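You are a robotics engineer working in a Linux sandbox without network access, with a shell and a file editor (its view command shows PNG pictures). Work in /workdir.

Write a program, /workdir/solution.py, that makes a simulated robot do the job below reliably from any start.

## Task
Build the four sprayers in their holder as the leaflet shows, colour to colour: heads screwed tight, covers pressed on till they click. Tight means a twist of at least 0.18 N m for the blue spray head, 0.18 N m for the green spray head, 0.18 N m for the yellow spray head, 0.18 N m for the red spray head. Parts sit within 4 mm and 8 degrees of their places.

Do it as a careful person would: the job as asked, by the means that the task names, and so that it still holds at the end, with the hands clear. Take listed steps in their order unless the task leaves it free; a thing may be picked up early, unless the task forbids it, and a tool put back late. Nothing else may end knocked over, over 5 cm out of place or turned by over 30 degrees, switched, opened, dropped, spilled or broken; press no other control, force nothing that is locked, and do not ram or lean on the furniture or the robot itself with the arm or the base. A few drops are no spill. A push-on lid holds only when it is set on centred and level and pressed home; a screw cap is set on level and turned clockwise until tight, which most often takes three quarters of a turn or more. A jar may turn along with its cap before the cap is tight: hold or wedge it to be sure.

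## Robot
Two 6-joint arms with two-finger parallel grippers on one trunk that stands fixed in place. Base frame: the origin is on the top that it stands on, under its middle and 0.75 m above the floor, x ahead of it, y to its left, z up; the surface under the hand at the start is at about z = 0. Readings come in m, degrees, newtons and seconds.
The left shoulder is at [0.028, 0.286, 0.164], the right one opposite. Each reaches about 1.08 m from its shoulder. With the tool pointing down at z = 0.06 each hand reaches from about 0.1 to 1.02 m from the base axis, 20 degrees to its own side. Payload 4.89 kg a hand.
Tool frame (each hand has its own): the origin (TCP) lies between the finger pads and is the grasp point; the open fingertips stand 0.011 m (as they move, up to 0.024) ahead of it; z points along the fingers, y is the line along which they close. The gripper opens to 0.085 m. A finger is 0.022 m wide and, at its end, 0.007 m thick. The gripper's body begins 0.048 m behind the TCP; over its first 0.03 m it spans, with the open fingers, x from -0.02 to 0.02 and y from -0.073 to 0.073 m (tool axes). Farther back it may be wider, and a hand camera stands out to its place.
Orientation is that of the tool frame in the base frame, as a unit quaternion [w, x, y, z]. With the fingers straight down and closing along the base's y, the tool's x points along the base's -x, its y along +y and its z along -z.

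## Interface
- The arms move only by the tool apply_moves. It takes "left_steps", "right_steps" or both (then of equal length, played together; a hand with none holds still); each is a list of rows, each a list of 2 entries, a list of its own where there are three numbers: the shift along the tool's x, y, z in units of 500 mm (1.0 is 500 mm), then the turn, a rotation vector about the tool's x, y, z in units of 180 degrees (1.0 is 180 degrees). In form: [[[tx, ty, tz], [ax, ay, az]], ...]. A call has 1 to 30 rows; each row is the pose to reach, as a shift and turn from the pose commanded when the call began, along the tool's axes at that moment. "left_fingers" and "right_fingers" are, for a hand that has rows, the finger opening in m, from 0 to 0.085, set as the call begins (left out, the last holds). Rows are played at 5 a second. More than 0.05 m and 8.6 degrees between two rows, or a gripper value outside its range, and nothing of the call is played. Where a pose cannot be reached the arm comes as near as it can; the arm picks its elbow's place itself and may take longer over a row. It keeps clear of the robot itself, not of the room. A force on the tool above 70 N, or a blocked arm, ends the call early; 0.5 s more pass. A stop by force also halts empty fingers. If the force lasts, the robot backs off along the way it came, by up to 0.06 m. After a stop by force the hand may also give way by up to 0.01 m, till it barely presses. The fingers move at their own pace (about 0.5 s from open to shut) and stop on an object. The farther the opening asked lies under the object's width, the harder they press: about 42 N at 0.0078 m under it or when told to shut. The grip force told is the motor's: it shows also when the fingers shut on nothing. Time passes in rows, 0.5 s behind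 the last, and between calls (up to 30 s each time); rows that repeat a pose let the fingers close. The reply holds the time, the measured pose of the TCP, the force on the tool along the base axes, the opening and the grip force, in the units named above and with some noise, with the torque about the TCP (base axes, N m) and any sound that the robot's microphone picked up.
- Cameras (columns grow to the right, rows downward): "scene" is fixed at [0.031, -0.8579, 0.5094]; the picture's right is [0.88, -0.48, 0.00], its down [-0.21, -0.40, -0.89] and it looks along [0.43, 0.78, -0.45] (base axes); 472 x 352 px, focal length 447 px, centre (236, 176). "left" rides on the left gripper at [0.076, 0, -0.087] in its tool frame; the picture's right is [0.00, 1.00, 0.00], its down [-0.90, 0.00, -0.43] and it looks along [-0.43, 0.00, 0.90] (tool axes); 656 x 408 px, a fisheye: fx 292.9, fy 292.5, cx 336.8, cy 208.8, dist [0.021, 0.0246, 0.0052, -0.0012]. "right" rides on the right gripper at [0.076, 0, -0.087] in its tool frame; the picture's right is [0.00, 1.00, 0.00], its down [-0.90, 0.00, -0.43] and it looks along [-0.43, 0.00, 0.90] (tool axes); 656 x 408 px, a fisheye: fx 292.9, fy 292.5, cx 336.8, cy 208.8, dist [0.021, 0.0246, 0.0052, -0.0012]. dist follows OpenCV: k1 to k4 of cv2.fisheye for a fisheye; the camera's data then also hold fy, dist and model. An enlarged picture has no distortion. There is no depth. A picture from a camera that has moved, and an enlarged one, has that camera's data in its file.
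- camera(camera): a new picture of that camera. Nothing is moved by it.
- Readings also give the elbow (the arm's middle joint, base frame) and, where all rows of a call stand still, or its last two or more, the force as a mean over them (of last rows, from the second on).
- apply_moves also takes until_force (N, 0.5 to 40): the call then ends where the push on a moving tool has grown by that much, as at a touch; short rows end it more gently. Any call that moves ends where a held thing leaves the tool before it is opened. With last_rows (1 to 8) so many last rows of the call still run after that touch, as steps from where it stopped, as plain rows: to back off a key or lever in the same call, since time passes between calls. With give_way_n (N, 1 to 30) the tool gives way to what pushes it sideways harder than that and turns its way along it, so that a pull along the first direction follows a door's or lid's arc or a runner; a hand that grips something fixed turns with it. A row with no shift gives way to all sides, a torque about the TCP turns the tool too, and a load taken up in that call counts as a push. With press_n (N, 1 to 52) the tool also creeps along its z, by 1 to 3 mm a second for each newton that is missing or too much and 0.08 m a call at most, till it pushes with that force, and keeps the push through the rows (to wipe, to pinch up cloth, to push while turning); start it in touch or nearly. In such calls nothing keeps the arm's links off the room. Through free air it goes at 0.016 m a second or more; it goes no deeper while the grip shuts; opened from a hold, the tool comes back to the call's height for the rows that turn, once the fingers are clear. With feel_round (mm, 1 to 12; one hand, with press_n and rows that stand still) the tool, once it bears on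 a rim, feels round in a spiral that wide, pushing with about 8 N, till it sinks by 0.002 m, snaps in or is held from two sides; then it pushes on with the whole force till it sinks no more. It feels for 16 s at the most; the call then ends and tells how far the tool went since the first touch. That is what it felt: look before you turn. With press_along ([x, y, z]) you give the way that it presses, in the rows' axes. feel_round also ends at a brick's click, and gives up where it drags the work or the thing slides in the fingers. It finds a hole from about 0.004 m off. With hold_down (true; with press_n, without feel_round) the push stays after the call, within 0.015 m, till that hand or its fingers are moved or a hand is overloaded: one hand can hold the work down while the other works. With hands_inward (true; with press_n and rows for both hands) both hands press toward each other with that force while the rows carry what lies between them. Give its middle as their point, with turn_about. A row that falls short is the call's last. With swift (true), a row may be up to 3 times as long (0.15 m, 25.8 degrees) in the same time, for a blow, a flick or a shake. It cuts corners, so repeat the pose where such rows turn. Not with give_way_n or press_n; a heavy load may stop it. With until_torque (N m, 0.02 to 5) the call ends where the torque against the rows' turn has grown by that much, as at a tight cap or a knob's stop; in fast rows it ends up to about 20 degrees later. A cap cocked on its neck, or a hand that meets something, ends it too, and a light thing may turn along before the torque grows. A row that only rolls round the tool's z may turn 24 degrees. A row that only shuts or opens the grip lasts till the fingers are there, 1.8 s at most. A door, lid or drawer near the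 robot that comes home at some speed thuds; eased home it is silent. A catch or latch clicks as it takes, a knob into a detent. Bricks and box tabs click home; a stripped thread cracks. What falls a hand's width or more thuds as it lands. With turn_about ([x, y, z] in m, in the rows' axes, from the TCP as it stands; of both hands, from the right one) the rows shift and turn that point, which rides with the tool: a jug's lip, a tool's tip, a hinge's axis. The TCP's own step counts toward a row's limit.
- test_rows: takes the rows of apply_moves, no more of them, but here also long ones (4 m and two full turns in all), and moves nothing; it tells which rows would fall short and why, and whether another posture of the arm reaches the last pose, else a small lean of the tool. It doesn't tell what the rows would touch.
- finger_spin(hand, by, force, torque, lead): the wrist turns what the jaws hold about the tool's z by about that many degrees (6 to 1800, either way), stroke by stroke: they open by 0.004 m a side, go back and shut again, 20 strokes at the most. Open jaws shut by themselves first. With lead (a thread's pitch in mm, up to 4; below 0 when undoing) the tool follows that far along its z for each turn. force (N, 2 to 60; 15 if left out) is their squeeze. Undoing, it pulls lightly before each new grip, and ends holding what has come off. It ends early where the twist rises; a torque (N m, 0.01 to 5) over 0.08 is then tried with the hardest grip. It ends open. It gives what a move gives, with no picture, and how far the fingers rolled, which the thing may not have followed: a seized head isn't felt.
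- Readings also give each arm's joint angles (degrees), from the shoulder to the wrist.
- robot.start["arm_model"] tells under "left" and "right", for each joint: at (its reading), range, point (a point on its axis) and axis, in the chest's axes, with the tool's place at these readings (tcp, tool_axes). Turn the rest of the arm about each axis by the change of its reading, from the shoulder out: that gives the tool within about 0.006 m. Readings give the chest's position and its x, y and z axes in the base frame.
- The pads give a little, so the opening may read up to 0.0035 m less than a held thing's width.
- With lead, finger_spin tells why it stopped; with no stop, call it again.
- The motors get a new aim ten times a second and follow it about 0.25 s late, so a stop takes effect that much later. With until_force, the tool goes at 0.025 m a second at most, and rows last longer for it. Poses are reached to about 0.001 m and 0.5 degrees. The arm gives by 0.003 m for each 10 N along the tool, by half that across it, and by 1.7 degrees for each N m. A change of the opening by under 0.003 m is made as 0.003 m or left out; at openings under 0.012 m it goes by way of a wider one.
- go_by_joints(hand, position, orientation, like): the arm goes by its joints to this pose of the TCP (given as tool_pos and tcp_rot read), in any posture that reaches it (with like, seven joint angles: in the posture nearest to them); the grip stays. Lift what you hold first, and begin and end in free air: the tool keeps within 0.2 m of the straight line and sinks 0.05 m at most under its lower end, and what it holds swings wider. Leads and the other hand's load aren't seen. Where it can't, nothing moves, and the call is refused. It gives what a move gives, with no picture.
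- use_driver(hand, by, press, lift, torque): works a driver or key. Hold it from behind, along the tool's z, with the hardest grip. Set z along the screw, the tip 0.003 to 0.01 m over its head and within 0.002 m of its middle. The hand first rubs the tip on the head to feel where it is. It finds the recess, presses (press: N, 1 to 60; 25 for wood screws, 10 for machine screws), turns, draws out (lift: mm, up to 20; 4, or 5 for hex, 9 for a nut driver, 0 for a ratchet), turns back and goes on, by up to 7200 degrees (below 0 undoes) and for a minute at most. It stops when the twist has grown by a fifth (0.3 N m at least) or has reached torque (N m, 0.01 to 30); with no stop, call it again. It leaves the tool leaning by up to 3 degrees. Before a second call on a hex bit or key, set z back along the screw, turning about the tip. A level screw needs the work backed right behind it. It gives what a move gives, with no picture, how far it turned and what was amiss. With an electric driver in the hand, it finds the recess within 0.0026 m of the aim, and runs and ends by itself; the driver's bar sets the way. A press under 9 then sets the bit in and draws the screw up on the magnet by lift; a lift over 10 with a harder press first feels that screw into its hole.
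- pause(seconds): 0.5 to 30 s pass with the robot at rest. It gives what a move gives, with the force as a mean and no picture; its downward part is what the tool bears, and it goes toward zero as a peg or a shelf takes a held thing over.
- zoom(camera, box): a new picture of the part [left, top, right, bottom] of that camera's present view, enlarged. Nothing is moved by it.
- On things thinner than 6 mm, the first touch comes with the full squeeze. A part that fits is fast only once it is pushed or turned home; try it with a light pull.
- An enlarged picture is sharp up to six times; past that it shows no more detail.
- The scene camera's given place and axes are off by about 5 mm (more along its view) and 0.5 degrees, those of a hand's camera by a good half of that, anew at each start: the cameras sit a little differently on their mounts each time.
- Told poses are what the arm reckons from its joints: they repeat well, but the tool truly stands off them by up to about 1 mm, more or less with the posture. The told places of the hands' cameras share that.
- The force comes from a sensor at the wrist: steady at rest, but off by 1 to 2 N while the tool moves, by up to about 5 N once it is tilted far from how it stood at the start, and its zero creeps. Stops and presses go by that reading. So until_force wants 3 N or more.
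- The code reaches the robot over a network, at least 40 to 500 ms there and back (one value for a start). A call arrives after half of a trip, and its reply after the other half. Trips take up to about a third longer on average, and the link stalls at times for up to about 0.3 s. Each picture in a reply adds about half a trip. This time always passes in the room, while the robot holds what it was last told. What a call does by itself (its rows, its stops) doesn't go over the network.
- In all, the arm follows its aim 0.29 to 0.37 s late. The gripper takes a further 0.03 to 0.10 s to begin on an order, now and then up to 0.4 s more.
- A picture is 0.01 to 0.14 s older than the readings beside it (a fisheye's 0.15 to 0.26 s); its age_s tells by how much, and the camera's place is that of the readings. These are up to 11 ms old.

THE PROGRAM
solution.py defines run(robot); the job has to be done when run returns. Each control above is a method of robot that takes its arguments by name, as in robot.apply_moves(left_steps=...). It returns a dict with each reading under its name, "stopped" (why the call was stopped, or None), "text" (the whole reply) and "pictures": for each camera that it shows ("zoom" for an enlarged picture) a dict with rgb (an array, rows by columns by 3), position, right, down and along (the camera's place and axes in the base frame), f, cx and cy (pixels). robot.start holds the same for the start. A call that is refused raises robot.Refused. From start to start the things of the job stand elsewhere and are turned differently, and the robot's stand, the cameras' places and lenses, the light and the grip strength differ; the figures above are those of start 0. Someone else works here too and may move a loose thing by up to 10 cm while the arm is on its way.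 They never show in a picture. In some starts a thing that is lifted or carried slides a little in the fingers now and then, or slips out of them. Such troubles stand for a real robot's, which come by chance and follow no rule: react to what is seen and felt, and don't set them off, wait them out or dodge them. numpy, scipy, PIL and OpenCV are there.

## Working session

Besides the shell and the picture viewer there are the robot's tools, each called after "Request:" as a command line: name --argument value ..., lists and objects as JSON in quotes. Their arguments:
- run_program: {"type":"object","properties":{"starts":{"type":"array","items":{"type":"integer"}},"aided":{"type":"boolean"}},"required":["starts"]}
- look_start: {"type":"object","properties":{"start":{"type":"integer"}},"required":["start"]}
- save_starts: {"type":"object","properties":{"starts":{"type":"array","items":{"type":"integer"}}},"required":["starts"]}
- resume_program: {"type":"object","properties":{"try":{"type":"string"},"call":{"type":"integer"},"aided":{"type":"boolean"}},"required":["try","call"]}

Start 0 reads:
time_s: 0.0
left_tool_pos: [0.5733, 0.1613, 0.3208]
left_tcp_rot: [0.0, 0.0, 1.0, 0.0]
left_force: [0.0, 0.0, 0.0]
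left_ft_torque: [0.0, 0.0, 0.0]
left_gripper_width: 0.0852
left_grasp_force: 0.0
left_joint angles: [13.2, 9.1, 0.0, 83.9, 93.0, 90.0, 13.2]
left_elbow: [0.1239, 0.398, 0.584]
right_tool_pos: [0.5778, -0.3217, 0.3013]
right_tcp_rot: [0.0, 0.0, 1.0, 0.0]
right_force: [0.0, 0.0, 0.0]
right_ft_torque: [0.0, 0.0, 0.0]
right_gripper_width: 0.0852
right_grasp_force: 0.0
right_joint angles: [-3.9, 2.8, 0.0, 93.8, 96.6, 90.0, -3.9]
right_elbow: [0.0811, -0.4139, 0.589]
chest position: [-0.0001, 0.0001, 0.1639]
chest axes: [[1.0, -0.0002, 0.0], [0.0002, 1.0, 0.0], [0.0, 0.0, 1.0]]
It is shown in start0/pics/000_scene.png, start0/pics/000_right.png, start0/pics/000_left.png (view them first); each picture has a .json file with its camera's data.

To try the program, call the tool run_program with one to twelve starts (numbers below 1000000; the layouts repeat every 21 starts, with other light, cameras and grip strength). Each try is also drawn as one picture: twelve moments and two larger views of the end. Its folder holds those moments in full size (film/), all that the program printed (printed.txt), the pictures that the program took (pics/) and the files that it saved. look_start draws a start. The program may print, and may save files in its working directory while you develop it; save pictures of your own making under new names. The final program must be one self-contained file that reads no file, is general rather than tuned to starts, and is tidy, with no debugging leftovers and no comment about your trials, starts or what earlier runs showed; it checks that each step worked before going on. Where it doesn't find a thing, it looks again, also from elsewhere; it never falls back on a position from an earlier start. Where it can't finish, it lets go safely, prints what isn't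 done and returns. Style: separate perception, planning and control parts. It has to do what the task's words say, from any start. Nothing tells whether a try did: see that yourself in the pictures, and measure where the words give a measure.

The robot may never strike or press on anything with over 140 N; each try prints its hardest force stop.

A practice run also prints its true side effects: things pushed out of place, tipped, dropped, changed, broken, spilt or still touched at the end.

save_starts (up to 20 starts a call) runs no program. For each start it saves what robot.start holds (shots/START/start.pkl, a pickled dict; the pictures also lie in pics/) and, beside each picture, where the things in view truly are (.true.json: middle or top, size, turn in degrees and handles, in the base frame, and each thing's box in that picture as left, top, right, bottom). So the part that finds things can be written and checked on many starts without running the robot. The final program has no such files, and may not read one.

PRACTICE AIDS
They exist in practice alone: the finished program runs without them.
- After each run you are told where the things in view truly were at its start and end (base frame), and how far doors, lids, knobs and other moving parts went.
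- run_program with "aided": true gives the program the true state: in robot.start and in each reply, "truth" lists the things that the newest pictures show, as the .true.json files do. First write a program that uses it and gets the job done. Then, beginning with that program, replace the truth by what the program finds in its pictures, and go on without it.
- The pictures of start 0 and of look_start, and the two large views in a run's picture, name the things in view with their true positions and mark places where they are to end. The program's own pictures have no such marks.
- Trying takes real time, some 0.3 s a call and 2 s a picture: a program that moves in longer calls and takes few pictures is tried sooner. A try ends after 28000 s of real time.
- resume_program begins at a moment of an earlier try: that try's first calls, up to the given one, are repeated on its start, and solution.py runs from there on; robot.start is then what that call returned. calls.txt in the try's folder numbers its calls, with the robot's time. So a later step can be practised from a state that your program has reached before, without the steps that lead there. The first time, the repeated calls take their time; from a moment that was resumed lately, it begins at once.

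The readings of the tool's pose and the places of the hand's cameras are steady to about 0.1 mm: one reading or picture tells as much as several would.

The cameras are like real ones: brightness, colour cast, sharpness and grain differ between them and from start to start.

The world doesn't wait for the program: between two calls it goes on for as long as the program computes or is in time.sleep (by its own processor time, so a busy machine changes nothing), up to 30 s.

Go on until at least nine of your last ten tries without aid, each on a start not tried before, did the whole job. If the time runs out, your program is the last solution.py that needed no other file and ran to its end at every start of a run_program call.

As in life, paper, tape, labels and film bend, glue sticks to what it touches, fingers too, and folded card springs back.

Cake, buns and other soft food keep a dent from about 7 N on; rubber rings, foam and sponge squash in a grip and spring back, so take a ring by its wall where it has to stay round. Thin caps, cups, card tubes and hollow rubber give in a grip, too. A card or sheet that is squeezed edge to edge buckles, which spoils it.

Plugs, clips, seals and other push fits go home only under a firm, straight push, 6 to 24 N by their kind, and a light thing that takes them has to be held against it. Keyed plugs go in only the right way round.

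```bash
cd /workdir; ls -laR . | head -50; cat start0/pics/*.json; nproc; free -g; python3 -c "import cv2, scipy, numpy; print(cv2.__version__, scipy.__version__, numpy.__version__)"; pip list 2>/dev/null
```

```text
.:
total 16
drwxr-xr-x  4 agent agent 4096 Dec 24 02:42 .
drwxr-xr-x 22 root  root  4096 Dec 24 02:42 ..
drwxr-xr-x  2 agent agent 4096 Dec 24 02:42 pics
drwxr-xr-x  3 agent agent 4096 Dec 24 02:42 start0

./pics:
total 8
drwxr-xr-x 2 agent agent 4096 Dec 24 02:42 .
drwxr-xr-x 4 agent agent 4096 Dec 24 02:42 ..

./start0:
total 12
drwxr-xr-x 3 agent agent 4096 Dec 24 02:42 .
drwxr-xr-x 4 agent agent 4096 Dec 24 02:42 ..
drwxr-xr-x 2 agent agent 4096 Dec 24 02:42 pics

./start0/pics:
total 1052
drwxr-xr-x 2 agent agent   4096 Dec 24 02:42 .
drwxr-xr-x 3 agent agent   4096 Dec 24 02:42 ..
-rw-r--r-- 1 agent agent    270 Jan  1  1970 000_left.json
-rw-r--r-- 1 agent agent 420670 Jan  1  1970 000_left.png
-rw-r--r-- 1 agent agent    271 Jan  1  1970 000_right.json
-rw-r--r-- 1 agent agent 349324 Jan  1  1970 000_right.png
-rw-r--r-- 1 agent agent    198 Jan  1  1970 000_scene.json
-rw-r--r-- 1 agent agent 279992 Jan  1  1970 000_scene.png
{"position": [0.4976, 0.1613, 0.4075], "right": [0.0013, 1.0, 0.0008], "down": [0.9033, -0.0014, 0.4291], "along": [0.4291, 0.0001, -0.9033], "f": 292.9, "cx": 336.8, "cy": 208.8, "fy": 292.5, "dist": [0.021, 0.0246, 0.0052, -0.0012], "model": "fisheye", "age_s": 0.196}{"position": [0.5022, -0.3213, 0.3887], "right": [0.0016, 1.0, 0.0015], "down": [0.9029, -0.0022, 0.4298], "along": [0.4298, 0.0007, -0.9029], "f": 292.9, "cx": 336.8, "cy": 208.8, "fy": 292.5, "dist": [0.021, 0.0246, 0.0052, -0.0012], "model": "fisheye", "age_s": 0.245}{"position": [0.031, -0.8579, 0.5094], "right": [0.8792, -0.4764, 0.0], "down": [-0.2148, -0.3965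, -0.8926], "along": [0.4252, 0.7848, -0.4509], "f": 447.1, "cx": 236.0, "cy": 176.0, "age_s": 0.032}2
               total        used        free      shared  buff/cache   available
Mem:               3           0           3           0           0           3
Swap:              0           0           0
4.12.0 1.16.1 2.3.5
```

View /workdir/start0/pics/000_scene.png

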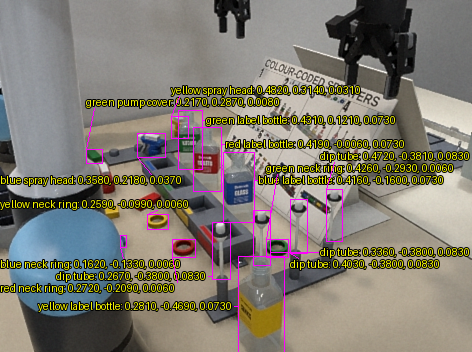

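View /workdir/start0/pics/000_right.png

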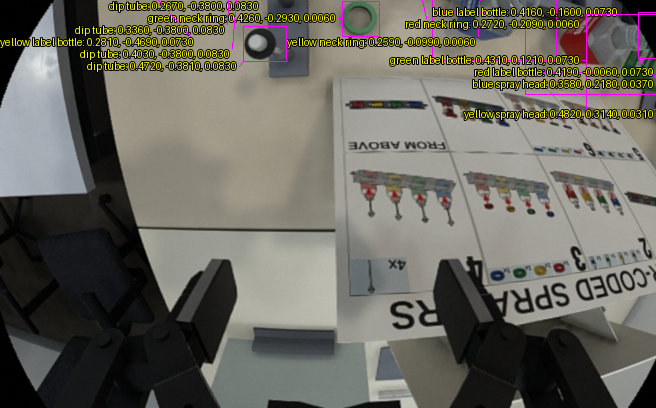

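View /workdir/start0/pics/000_left.png

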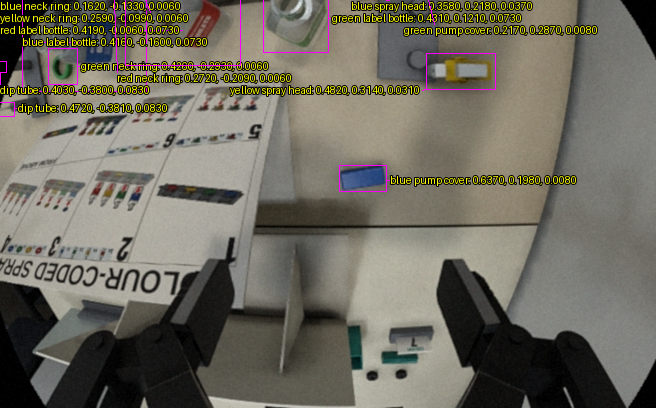

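Request:
save_starts --starts '[0,1,2,3,4,5,6,7,8,9,10,11,12,13,14,15,16,17,18,19]'

```text
shots/0: start.pkl, pics/000_scene.true.json, pics/000_right.true.json, pics/000_left.true.json
shots/1: start.pkl, pics/000_scene.true.json, pics/000_right.true.json, pics/000_left.true.json
shots/2: start.pkl, pics/000_scene.true.json, pics/000_right.true.json, pics/000_left.true.json
shots/3: start.pkl, pics/000_scene.true.json, pics/000_right.true.json, pics/000_left.true.json
shots/4: start.pkl, pics/000_scene.true.json, pics/000_right.true.json, pics/000_left.true.json
shots/5: start.pkl, pics/000_scene.true.json, pics/000_right.true.json, pics/000_left.true.json
shots/6: start.pkl, pics/000_scene.true.json, pics/000_right.true.json, pics/000_left.true.json
shots/7: start.pkl, pics/000_scene.true.json, pics/000_right.true.json, pics/000_left.true.json
shots/8: start.pkl, pics/000_scene.true.json, pics/000_right.true.json, pics/000_left.true.json
shots/9: start.pkl, pics/000_scene.true.json, pics/000_right.true.json, pics/000_left.true.json
shots/10: start.pkl, pics/000_scene.true.json, pics/000_right.true.json, pics/000_left.true.json
shots/11: start.pkl, pics/000_scene.true.json, pics/000_right.true.json, pics/000_left.true.json
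shots/12: start.pkl, pics/000_scene.true.json, pics/000_right.true.json, pics/000_left.true.json
shots/13: start.pkl, pics/000_scene.true.json, pics/000_right.true.json, pics/000_left.true.json
shots/14: start.pkl, pics/000_scene.true.json, pics/000_right.true.json, pics/000_left.true.json
shots/15: start.pkl, pics/000_scene.true.json, pics/000_right.true.json, pics/000_left.true.json
shots/16: start.pkl, pics/000_scene.true.json, pics/000_right.true.json, pics/000_left.true.json
shots/17: start.pkl, pics/000_scene.true.json, pics/000_right.true.json, pics/000_left.true.json
shots/18: start.pkl, pics/000_scene.true.json, pics/000_right.true.json, pics/000_left.true.json
shots/19: start.pkl, pics/000_scene.true.json, pics/000_right.true.json, pics/000_left.true.json
```

Request:
look_start --start 1

```text
time_s: 0.0
left_tool_pos: [0.5409, 0.149, 0.362]
left_tcp_rot: [0.0, 0.0, 1.0, 0.0]
left_force: [0.0, 0.0, 0.0]
left_ft_torque: [0.0, 0.0, 0.0]
left_gripper_width: 0.0853
left_grasp_force: 0.0
left_joint angles: [15.3, 5.9, 0.0, 81.5, 87.5, 90.0, 15.3]
left_elbow: [0.101, 0.4018, 0.5869]
right_tool_pos: [0.5541, -0.3989, 0.3772]
right_tcp_rot: [0.0, -0.001, 1.0, -0.002]
right_force: [0.0, 0.0, 0.0]
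right_ft_torque: [0.0, 0.0, 0.0]
right_gripper_width: 0.0853
right_grasp_force: 0.1
right_joint angles: [-13.2, -1.9, 0.0, 87.5, 85.5, 90.2, -13.3]
right_elbow: [0.0471, -0.4099, 0.589]
chest position: [-0.0, -0.0001, 0.1639]
chest axes: [[1.0, -0.0002, 0.0], [0.0002, 1.0, 0.0], [0.0, 0.0, 1.0]]
pictures: runs/002_start1/pics/000_scene.png, runs/002_start1/pics/000_right.png, runs/002_start1/pics/000_left.png
```

```bash
cd /workdir; ls -R shots/0; for c in scene left right; do echo $c; cat shots/0/pics/000_$c.true.json; echo; done; python3 -c "
import pickle
d=pickle.load(open('shots/0/start.pkl','rb'))
for k,v in d.items():
    if k=='pictures':
        for c,p in v.items(): print(c,{a:(b if a!='rgb' else b.shape) for a,b in p.items()})
    else: print(k,repr(v))
"
```

```text
shots/0:
pics
start.pkl

shots/0/pics:
000_left.json
000_left.png
000_left.true.json
000_right.json
000_right.png
000_right.true.json
000_scene.json
000_scene.png
000_scene.true.json
scene
{"time_s": 0.0, "things": [{"name": "blue label bottle", "centre": [0.416, -0.16, 0.073], "size": [0.056, 0.044, 0.146], "yaw": 168.0, "tilt": 0, "foot_top_z": [0.0, 0.146], "box": [223, 152, 254, 222]}, {"name": "blue neck ring", "centre": [0.162, -0.133, 0.006], "size": [0.042, 0.04, 0.011], "yaw": -53.0, "tilt": 0, "foot_top_z": [0.0, 0.011], "box": [120, 235, 126, 247]}, {"name": "dip tube", "centre": [0.267, -0.38, 0.083], "size": [0.026, 0.026, 0.151], "yaw": -90.0, "tilt": 1, "foot_top_z": [0.008, 0.159], "box": [212, 222, 230, 279]}, {"name": "green label bottle", "centre": [0.431, 0.121, 0.073], "size": [0.056, 0.044, 0.146], "yaw": 152.0, "tilt": 0, "foot_top_z": [0.0, 0.146], "box": [178, 110, 202, 169]}, {"name": "green neck ring", "centre": [0.426, -0.293, 0.006], "size": [0.042, 0.04, 0.011], "yaw":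 -85.0, "tilt": 0, "foot_top_z": [0.0, 0.011], "box": [266, 239, 288, 257]}, {"name": "dip tube", "centre": [0.336, -0.38, 0.083], "size": [0.026, 0.026, 0.151], "yaw": -90.0, "tilt": 0, "foot_top_z": [0.008, 0.159], "box": [253, 210, 270, 265]}, {"name": "yellow label bottle", "centre": [0.281, -0.469, 0.073], "size": [0.056, 0.044, 0.146], "yaw": 93.0, "tilt": 0, "foot_top_z": [0.0, 0.146], "box": [238, 256, 284, 352]}, {"name": "yellow neck ring", "centre": [0.259, -0.099, 0.006], "size": [0.042, 0.04, 0.011], "yaw": 171.0, "tilt": 0, "foot_top_z": [0.0, 0.011], "box": [147, 214, 168, 229]}, {"name": "dip tube", "centre": [0.403, -0.38, 0.083], "size": [0.026, 0.026, 0.151], "yaw": -90.0, "tilt": 1, "foot_top_z": [0.008, 0.159], "box": [290, 199, 307, 253]}, {"name": "red label bottle", "centre": [0.419, -0.006, 0.073], "size": [0.056, 0.044, 0.146], "yaw": 142.0, "tilt": 0, "foot_top_z": [0.0, 0.146], "box": [193, 127, 221, 191]}, {"name": "red neck ring", "centre": [0.272, -0.209, 0.006], "size": [0.042, 0.04, 0.011], "yaw": -50.0, "tilt": 0, "foot_top_z": [0.0, 0.011], "box": [172, 239, 195, 257]}, {"name": "dip tube", "centre": [0.472, -0.381, 0.083], "size": [0.026, 0.026, 0.151], "yaw": -90.0, "tilt": 0, "foot_top_z": [0.008, 0.159], "box": [326, 189, 342, 241]}, {"name": "blue spray head", "centre": [0.358, 0.218, 0.037], "size": [0.08, 0.033, 0.058], "yaw": 124.0, "tilt": 0, "foot_top_z": [0.008, 0.066], "box": [137, 133, 165, 157]}, {"name": "blue pump cover", "centre": [0.637, 0.198, 0.008], "size": [0.062, 0.027, 0.016], "yaw": 100.0, "tilt": 0, "foot_top_z": [0.0, 0.016]}, {"name": "green pump cover", "centre": [0.217, 0.287, 0.008], "size": [0.062, 0.027, 0.016], "yaw": 97.0, "tilt": 0, "foot_top_z": [0.0, 0.016], "box": [86, 149, 102, 163]}, {"name": "yellow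 spray head", "centre": [0.482, 0.314, 0.031], "size": [0.08, 0.033, 0.058], "yaw": -84.0, "tilt": 5, "foot_top_z": [-0.001, 0.064], "box": [171, 116, 188, 138]}]}
left
{"time_s": 0.0, "things": [{"name": "blue label bottle", "centre": [0.416, -0.16, 0.073], "size": [0.056, 0.044, 0.146], "yaw": 168.0, "tilt": 0, "foot_top_z": [0.0, 0.146], "box": [22, -8, 146, 91]}, {"name": "blue neck ring", "centre": [0.162, -0.133, 0.006], "size": [0.042, 0.04, 0.011], "yaw": -53.0, "tilt": 0, "foot_top_z": [0.0, 0.011], "box": [117, -118, 145, -100]}, {"name": "dip tube", "centre": [0.267, -0.38, 0.083], "size": [0.026, 0.026, 0.151], "yaw": -90.0, "tilt": 1, "foot_top_z": [0.008, 0.159]}, {"name": "green label bottle", "centre": [0.431, 0.121, 0.073], "size": [0.056, 0.044, 0.146], "yaw": 152.0, "tilt": 0, "foot_top_z": [0.0, 0.146], "box": [263, -20, 328, 52]}, {"name": "green neck ring", "centre": [0.426, -0.293, 0.006], "size": [0.042, 0.04, 0.011], "yaw": -85.0, "tilt": 0, "foot_top_z": [0.0, 0.011], "box": [48, 48, 77, 84]}, {"name": "dip tube", "centre": [0.336, -0.38, 0.083], "size": [0.026, 0.026, 0.151], "yaw": -90.0, "tilt": 0, "foot_top_z": [0.008, 0.159]}, {"name": "yellow label bottle", "centre": [0.281, -0.469, 0.073], "size": [0.056, 0.044, 0.146], "yaw": 93.0, "tilt": 0, "foot_top_z": [0.0, 0.146]}, {"name": "yellow neck ring", "centre": [0.259, -0.099, 0.006], "size": [0.042, 0.04, 0.011], "yaw": 171.0, "tilt": 0, "foot_top_z": [0.0, 0.011], "box": [127, -89, 173, -46]}, {"name": "dip tube", "centre": [0.403, -0.38, 0.083], "size": [0.026, 0.026, 0.151], "yaw": -90.0, "tilt": 1, "foot_top_z": [0.008, 0.159], "box": [-5, 61, 6, 72]}, {"name": "red label bottle", "centre": [0.419, -0.006, 0.073], "size": [0.056, 0.044, 0.146], "yaw": 142.0, "tilt": 0, "foot_top_z": [0.0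, 0.146], "box": [125, -25, 240, 65]}, {"name": "red neck ring", "centre": [0.272, -0.209, 0.006], "size": [0.042, 0.04, 0.011], "yaw": -50.0, "tilt": 0, "foot_top_z": [0.0, 0.011], "box": [71, -62, 113, -21]}, {"name": "dip tube", "centre": [0.472, -0.381, 0.083], "size": [0.026, 0.026, 0.151], "yaw": -90.0, "tilt": 0, "foot_top_z": [0.008, 0.159], "box": [-14, 102, 14, 116]}, {"name": "blue spray head", "centre": [0.358, 0.218, 0.037], "size": [0.08, 0.033, 0.058], "yaw": 124.0, "tilt": 0, "foot_top_z": [0.008, 0.066], "box": [351, -65, 428, -5]}, {"name": "blue pump cover", "centre": [0.637, 0.198, 0.008], "size": [0.062, 0.027, 0.016], "yaw": 100.0, "tilt": 0, "foot_top_z": [0.0, 0.016], "box": [339, 165, 386, 191]}, {"name": "green pump cover", "centre": [0.217, 0.287, 0.008], "size": [0.062, 0.027, 0.016], "yaw": 97.0, "tilt": 0, "foot_top_z": [0.0, 0.016], "box": [404, -133, 465, -97]}, {"name": "yellow spray head", "centre": [0.482, 0.314, 0.031], "size": [0.08, 0.033, 0.058], "yaw": -84.0, "tilt": 5, "foot_top_z": [-0.001, 0.064], "box": [426, 53, 495, 89]}]}
right
{"time_s": 0.0, "things": [{"name": "blue label bottle", "centre": [0.416, -0.16, 0.073], "size": [0.056, 0.044, 0.146], "yaw": 168.0, "tilt": 0, "foot_top_z": [0.0, 0.146], "box": [432, -38, 556, 60]}, {"name": "blue neck ring", "centre": [0.162, -0.133, 0.006], "size": [0.042, 0.04, 0.011], "yaw": -53.0, "tilt": 0, "foot_top_z": [0.0, 0.011]}, {"name": "dip tube", "centre": [0.267, -0.38, 0.083], "size": [0.026, 0.026, 0.151], "yaw": -90.0, "tilt": 1, "foot_top_z": [0.008, 0.159], "box": [265, -146, 287, -118]}, {"name": "green label bottle", "centre": [0.431, 0.121, 0.073], "size": [0.056, 0.044, 0.146], "yaw": 152.0, "tilt": 0, "foot_top_z": [0.0, 0.146], "box": [586, 14, 686, 109]}, {"name": "green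 neck ring", "centre": [0.426, -0.293, 0.006], "size": [0.042, 0.04, 0.011], "yaw": -85.0, "tilt": 0, "foot_top_z": [0.0, 0.011], "box": [342, 1, 379, 36]}, {"name": "dip tube", "centre": [0.336, -0.38, 0.083], "size": [0.026, 0.026, 0.151], "yaw": -90.0, "tilt": 0, "foot_top_z": [0.008, 0.159], "box": [231, -132, 291, -60]}, {"name": "yellow label bottle", "centre": [0.281, -0.469, 0.073], "size": [0.056, 0.044, 0.146], "yaw": 93.0, "tilt": 0, "foot_top_z": [0.0, 0.146], "box": [123, -143, 258, -39]}, {"name": "yellow neck ring", "centre": [0.259, -0.099, 0.006], "size": [0.042, 0.04, 0.011], "yaw": 171.0, "tilt": 0, "foot_top_z": [0.0, 0.011], "box": [482, -104, 530, -60]}, {"name": "dip tube", "centre": [0.403, -0.38, 0.083], "size": [0.026, 0.026, 0.151], "yaw": -90.0, "tilt": 1, "foot_top_z": [0.008, 0.159], "box": [236, -58, 287, -3]}, {"name": "red label bottle", "centre": [0.419, -0.006, 0.073], "size": [0.056, 0.044, 0.146], "yaw": 142.0, "tilt": 0, "foot_top_z": [0.0, 0.146], "box": [525, -17, 662, 94]}, {"name": "red neck ring", "centre": [0.272, -0.209, 0.006], "size": [0.042, 0.04, 0.011], "yaw": -50.0, "tilt": 0, "foot_top_z": [0.0, 0.011], "box": [405, -108, 448, -76]}, {"name": "dip tube", "centre": [0.472, -0.381, 0.083], "size": [0.026, 0.026, 0.151], "yaw": -90.0, "tilt": 0, "foot_top_z": [0.008, 0.159], "box": [243, 26, 286, 61]}, {"name": "blue spray head", "centre": [0.358, 0.218, 0.037], "size": [0.08, 0.033, 0.058], "yaw": 124.0, "tilt": 0, "foot_top_z": [0.008, 0.066], "box": [638, 12, 675, 58]}, {"name": "blue pump cover", "centre": [0.637, 0.198, 0.008], "size": [0.062, 0.027, 0.016], "yaw": 100.0, "tilt": 0, "foot_top_z": [0.0, 0.016]}, {"name": "green pump cover", "centre": [0.217, 0.287, 0.008], "size": [0.062, 0.027, 0.016], "yaw": 97.0, "tilt":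 0, "foot_top_z": [0.0, 0.016]}, {"name": "yellow spray head", "centre": [0.482, 0.314, 0.031], "size": [0.08, 0.033, 0.058], "yaw": -84.0, "tilt": 5, "foot_top_z": [-0.001, 0.064], "box": [659, 99, 689, 129]}]}
stopped None
text 'time_s: 0.0\nleft_tool_pos: [0.5733, 0.1613, 0.3208]\nleft_tcp_rot: [0.0, 0.0, 1.0, 0.0]\nleft_force: [0.0, 0.0, 0.0]\nleft_ft_torque: [0.0, 0.0, 0.0]\nleft_gripper_width: 0.0852\nleft_grasp_force: 0.0\nleft_joint angles: [13.2, 9.1, 0.0, 83.9, 93.0, 90.0, 13.2]\nleft_elbow: [0.1239, 0.398, 0.584]\nright_tool_pos: [0.5778, -0.3217, 0.3013]\nright_tcp_rot: [0.0, 0.0, 1.0, 0.0]\nright_force: [0.0, 0.0, 0.0]\nright_ft_torque: [0.0, 0.0, 0.0]\nright_gripper_width: 0.0852\nright_grasp_force: 0.0\nright_joint angles: [-3.9, 2.8, 0.0, 93.8, 96.6, 90.0, -3.9]\nright_elbow: [0.0811, -0.4139, 0.589]\nchest position: [-0.0001, 0.0001, 0.1639]\nchest axes: [[1.0, -0.0002, 0.0], [0.0002, 1.0, 0.0], [0.0, 0.0, 1.0]]'
time_s 0.0
left_tool_pos [0.5733, 0.1613, 0.3208]
left_tcp_rot [0.0, 0.0, 1.0, 0.0]
left_force [0.0, 0.0, 0.0]
left_ft_torque [0.0, 0.0, 0.0]
left_gripper_width 0.0852
left_grasp_force 0.0
left_joint angles [13.2, 9.1, 0.0, 83.9, 93.0, 90.0, 13.2]
left_elbow [0.1239, 0.398, 0.584]
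right_tool_pos [0.5778, -0.3217, 0.3013]
right_tcp_rot [0.0, 0.0, 1.0, 0.0]
right_force [0.0, 0.0, 0.0]
right_ft_torque [0.0, 0.0, 0.0]
right_gripper_width 0.0852
right_grasp_force 0.0
right_joint angles [-3.9, 2.8, 0.0, 93.8, 96.6, 90.0, -3.9]
right_elbow [0.0811, -0.4139, 0.589]
chest position [-0.0001, 0.0001, 0.1639]
chest axes [[1.0, -0.0002, 0.0], [0.0002, 1.0, 0.0], [0.0, 0.0, 1.0]]
scene {'position': array([ 0.031 , -0.8579,  0.5094]), 'right': array([ 0.8792, -0.4764,  0.    ]), 'down': array([-0.2148, -0.3965, -0.8926]), 'along': array([ 0.4252,  0.7848, -0.4509]), 'f': 447.1, 'cx': 236.0, 'cy': 176.0, 'age_s': 0.032, 'rgb': (352, 472, 3)}
right {'position': array([ 0.5022, -0.3213,  0.3887]), 'right': array([0.0016, 1.    , 0.0015]), 'down': array([ 0.9029, -0.0022,  0.4298]), 'along': array([ 4.298e-01,  7.000e-04, -9.029e-01]), 'f': 292.9, 'cx': 336.8, 'cy': 208.8, 'fy': 292.5, 'dist': array([ 0.021 ,  0.0246,  0.0052, -0.0012]), 'model': 'fisheye', 'age_s': 0.245, 'rgb': (408, 656, 3)}
left {'position': array([0.4976, 0.1613, 0.4075]), 'right': array([1.3e-03, 1.0e+00, 8.0e-04]), 'down': array([ 0.9033, -0.0014,  0.4291]), 'along': array([ 4.291e-01,  1.000e-04, -9.033e-01]), 'f': 292.9, 'cx': 336.8, 'cy': 208.8, 'fy': 292.5, 'dist': array([ 0.021 ,  0.0246,  0.0052, -0.0012]), 'model': 'fisheye', 'age_s': 0.196, 'rgb': (408, 656, 3)}
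arm_model {'left': {'at': [13.23, 9.12, 0.0, 83.92, 93.03, 89.96, 13.24], 'range': [[-170.0, 170.0], [-95.0, 112.0], [0.0, 0.0], [2.0, 164.0], [-66.0, 273.0], [-170.0, 170.0], [-175.0, 175.0]], 'point': [[0.06, 0.42, 0.0], [0.0284, 0.2857, 0.0], [0.0284, 0.2857, 0.0], [0.124, 0.3978, 0.4197], [0.5051, 0.3082, 0.3988], [0.476, 0.1845, 0.3988], [0.5733, 0.1616, 0.2988]], 'axis': [[0.0, 0.0, -1.0], [0.2289, 0.9734, 0.0], [0.0, 0.0, 0.0], [0.2289, 0.9734, 0.0], [-0.2289, -0.9734, 0.0], [0.9735, -0.2289, -0.0002], [0.0004, 0.0006, 1.0]], 'slides': [False, False, False, False, False, False, False], 'tcp': [0.5732, 0.1615, 0.1567], 'tool_axes': [[-1.0, -0.0001, 0.0004], [-0.0001, 1.0, -0.0006], [-0.0004, -0.0006, -1.0]]}, 'right': {'at': [-3.95, 2.78, 0.0, 93.84, 96.62, 90.0, -3.93], 'range': [[-170.0, 170.0], [-95.0, 112.0], [0.0, 0.0], [2.0, 164.0], [-66.0, 273.0], [-170.0, 170.0], [-175.0, 175.0]], 'point': [[0.06, -0.42, 0.0], [0.0695, -0.2823, 0.0], [0.0695, -0.2823, 0.0], [0.0811, -0.4144, 0.4245], [0.4695, -0.4412, 0.3793], [0.4783, -0.3145, 0.3793], [0.578, -0.3214, 0.2793]], 'axis': [[0.0, 0.0, 1.0], [0.0688, 0.9976, 0.0], [0.0, 0.0, 0.0], [0.0688, 0.9976, 0.0], [-0.0688, -0.9976, 0.0], [-0.9976, 0.0688, 0.0], [0.0, 0.0, -1.0]], 'slides': [False, False, False, False, False, False, False], 'tcp': [0.578, -0.3214, 0.1373], 'tool_axes': [[-1.0, 0.0003, 0.0], [0.0003, 1.0, 0.0], [0.0, 0.0, -1.0]]}}
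```

View /workdir/runs/002_start1/pics/000_scene.png

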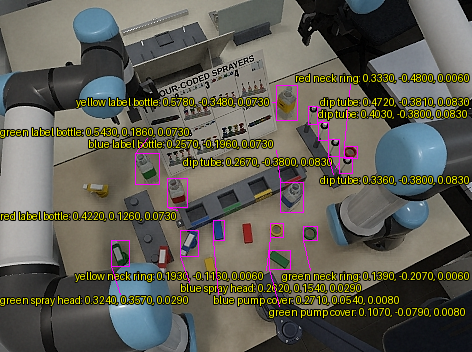

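```bash
cd /workdir; mkdir -p tmp; cat > tools.py <<'E'
import pickle, json, numpy as np, cv2, glob, os
def start(i): return pickle.load(open(f'/workdir/shots/{i}/start.pkl','rb'))
def montage(ims, cols, path, scale=1.0):
    h=max(i.shape[0] for i in ims); w=max(i.shape[1] for i in ims)
    rows=(len(ims)+cols-1)//cols
    M=np.zeros((rows*h,cols*w,3),np.uint8)
    for k,i in enumerate(ims):
        M[(k//cols)*h:(k//cols)*h+i.shape[0],(k%cols)*w:(k%cols)*w+i.shape[1]]=i
    if scale!=1: M=cv2.resize(M,None,fx=scale,fy=scale,interpolation=cv2.INTER_AREA if scale<1 else cv2.INTER_CUBIC)
    cv2.imwrite(path,M[:,:,::-1])
E
python3 -c "
from tools import *
ims=[]
for i in range(20):
    s=start(i);p=s['pictures']['scene'];im=p['rgb'].copy();cv2.putText(im,str(i),(5,25),0,1,(255,255,0),2);ims.append(im)
    print(i,p['position'],p['along'],p['f'],p['rgb'].shape,s['left_tool_pos'],s['right_tool_pos'],s['chest position'], [ (s['pictures'][h]['f'],s['pictures'][h]['rgb'].shape) for h in ('left','right')])
montage(ims[:12],4,'tmp/a.png');montage(ims[12:],4,'tmp/b.png')
"
```

```text
0 [ 0.031  -0.8579  0.5094] [ 0.4252  0.7848 -0.4509] 447.1 (352, 472, 3) [0.5733, 0.1613, 0.3208] [0.5778, -0.3217, 0.3013] [-0.0001, 0.0001, 0.1639] [(292.9, (408, 656, 3)), (292.9, (408, 656, 3))]
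1 [-0.0424  0.1382  1.1363] [ 0.373  -0.1741 -0.9114] 365.5 (352, 472, 3) [0.5409, 0.149, 0.362] [0.5541, -0.3989, 0.3772] [-0.0, -0.0001, 0.1639] [(292.9, (408, 656, 3)), (292.9, (408, 656, 3))]
2 [-0.0176  0.0724  1.0652] [ 0.3351 -0.1032 -0.9365] 383.3 (352, 472, 3) [0.5213, 0.2071, 0.3502] [0.5068, -0.2409, 0.3487] [-0.0001, 0.0, 0.164] [(292.9, (408, 656, 3)), (292.9, (408, 656, 3))]
3 [-0.0105 -0.2069  1.12  ] [ 0.3151  0.1864 -0.9306] 392.6 (352, 472, 3) [0.6256, 0.0871, 0.3037] [0.4599, -0.4017, 0.3738] [-0.0001, -0.0003, 0.1641] [(292.9, (408, 656, 3)), (292.9, (408, 656, 3))]
4 [-0.565  -1.8646  1.082 ] [ 0.4138  0.8099 -0.4157] 483.6 (352, 472, 3) [0.5441, 0.1384, 0.3306] [0.5109, -0.2328, 0.3457] [-0.0, -0.0001, 0.164] [(292.9, (408, 656, 3)), (292.9, (408, 656, 3))]
5 [ 0.0532 -0.8318  0.6755] [ 0.3334  0.6906 -0.6418] 358.9 (352, 472, 3) [0.5357, 0.1662, 0.3057] [0.5664, -0.2706, 0.3864] [-0.0, 0.0, 0.1639] [(292.9, (408, 656, 3)), (292.9, (408, 656, 3))]
6 [ 0.0168 -0.0479  1.1659] [ 0.1681 -0.0992 -0.9808] 274.9 (352, 472, 3) [0.5599, 0.0307, 0.3441] [0.4886, -0.477, 0.3127] [0.0002, -0.0, 0.1639] [(292.9, (408, 656, 3)), (292.9, (408, 656, 3))]
7 [7.0000e-04 3.1350e-01 1.0292e+00] [ 0.2571 -0.3677 -0.8937] 339.4 (352, 472, 3) [0.4995, 0.2554, 0.318] [0.5377, -0.1612, 0.3751] [-0.0001, -0.0001, 0.1642] [(292.9, (408, 656, 3)), (292.9, (408, 656, 3))]
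8 [0.0334 0.2492 1.0927] [ 0.2434 -0.3131 -0.918 ] 349.3 (352, 472, 3) [0.5726, 0.2588, 0.3726] [0.563, -0.2656, 0.3033] [0.0, 0.0001, 0.1641] [(292.9, (408, 656, 3)), (292.9, (408, 656, 3))]
9 [ 0.0101 -0.1698  1.1135] [ 0.3306  0.0359 -0.9431] 431.4 (352, 472, 3) [0.5697, 0.2034, 0.3277] [0.5147, -0.3616, 0.2957] [0.0, 0.0001, 0.1641] [(292.9, (408, 656, 3)), (292.9, (408, 656, 3))]
10 [-0.1939  0.1647  1.4429] [ 0.3027 -0.1332 -0.9438] 457.0 (352, 472, 3) [0.4641, 0.101, 0.39] [0.4851, -0.2813, 0.3073] [-0.0001, 0.0, 0.1638] [(292.9, (408, 656, 3)), (292.9, (408, 656, 3))]
11 [-0.0068 -0.1565  1.1454] [ 0.2504  0.0157 -0.968 ] 295.9 (352, 472, 3) [0.5596, 0.0474, 0.3196] [0.452, -0.4688, 0.3047] [-0.0, 0.0002, 0.1642] [(292.9, (408, 656, 3)), (292.9, (408, 656, 3))]
12 [0.0284 0.0445 1.0908] [ 0.2018 -0.0711 -0.9768] 256.2 (352, 472, 3) [0.6016, 0.2012, 0.3138] [0.5557, -0.2152, 0.3217] [-0.0, -0.0001, 0.1641] [(292.9, (408, 656, 3)), (292.9, (408, 656, 3))]
13 [-0.0991  0.0102  0.8385] [ 0.4122  0.0689 -0.9085] 237.2 (352, 472, 3) [0.5465, 0.4962, 0.3784] [0.5548, -0.0834, 0.3711] [-0.0001, -0.0001, 0.1641] [(292.9, (408, 656, 3)), (292.9, (408, 656, 3))]
14 [-0.0175  0.1     1.1838] [ 0.2701 -0.1801 -0.9458] 266.9 (352, 472, 3) [0.5613, -0.0046, 0.3512] [0.5874, -0.5318, 0.3831] [0.0003, 0.0001, 0.164] [(292.9, (408, 656, 3)), (292.9, (408, 656, 3))]
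15 [-0.5997 -1.3206  0.8374] [ 0.48    0.7703 -0.4198] 483.6 (352, 472, 3) [0.5412, 0.1486, 0.3025] [0.4806, -0.2898, 0.3471] [-0.0001, -0.0001, 0.164] [(292.9, (408, 656, 3)), (292.9, (408, 656, 3))]
16 [-0.0995 -0.0032  0.8375] [ 0.4029 -0.0213 -0.915 ] 220.9 (352, 472, 3) [0.5372, 0.1612, 0.3003] [0.6537, -0.282, 0.3] [0.0001, -0.0001, 0.1641] [(292.9, (408, 656, 3)), (292.9, (408, 656, 3))]
17 [ 0.0454 -0.8952  0.3783] [ 0.3795  0.8914 -0.2478] 481.9 (352, 472, 3) [0.5155, 0.2208, 0.3407] [0.5255, -0.198, 0.3371] [0.0, 0.0001, 0.1639] [(292.9, (408, 656, 3)), (292.9, (408, 656, 3))]
18 [-0.1024 -1.0494  0.9313] [ 0.3282  0.6788 -0.6569] 483.6 (352, 472, 3) [0.5869, 0.1498, 0.3222] [0.5897, -0.3869, 0.3422] [0.0001, -0.0, 0.1639] [(292.9, (408, 656, 3)), (292.9, (408, 656, 3))]
19 [0.0089 0.0205 1.1253] [ 0.2981  0.0965 -0.9496] 387.4 (352, 472, 3) [0.4302, 0.6081, 0.2875] [0.5615, -0.0007, 0.3185] [-0.0, -0.0001, 0.164] [(292.9, (408, 656, 3)), (292.9, (408, 656, 3))]
```

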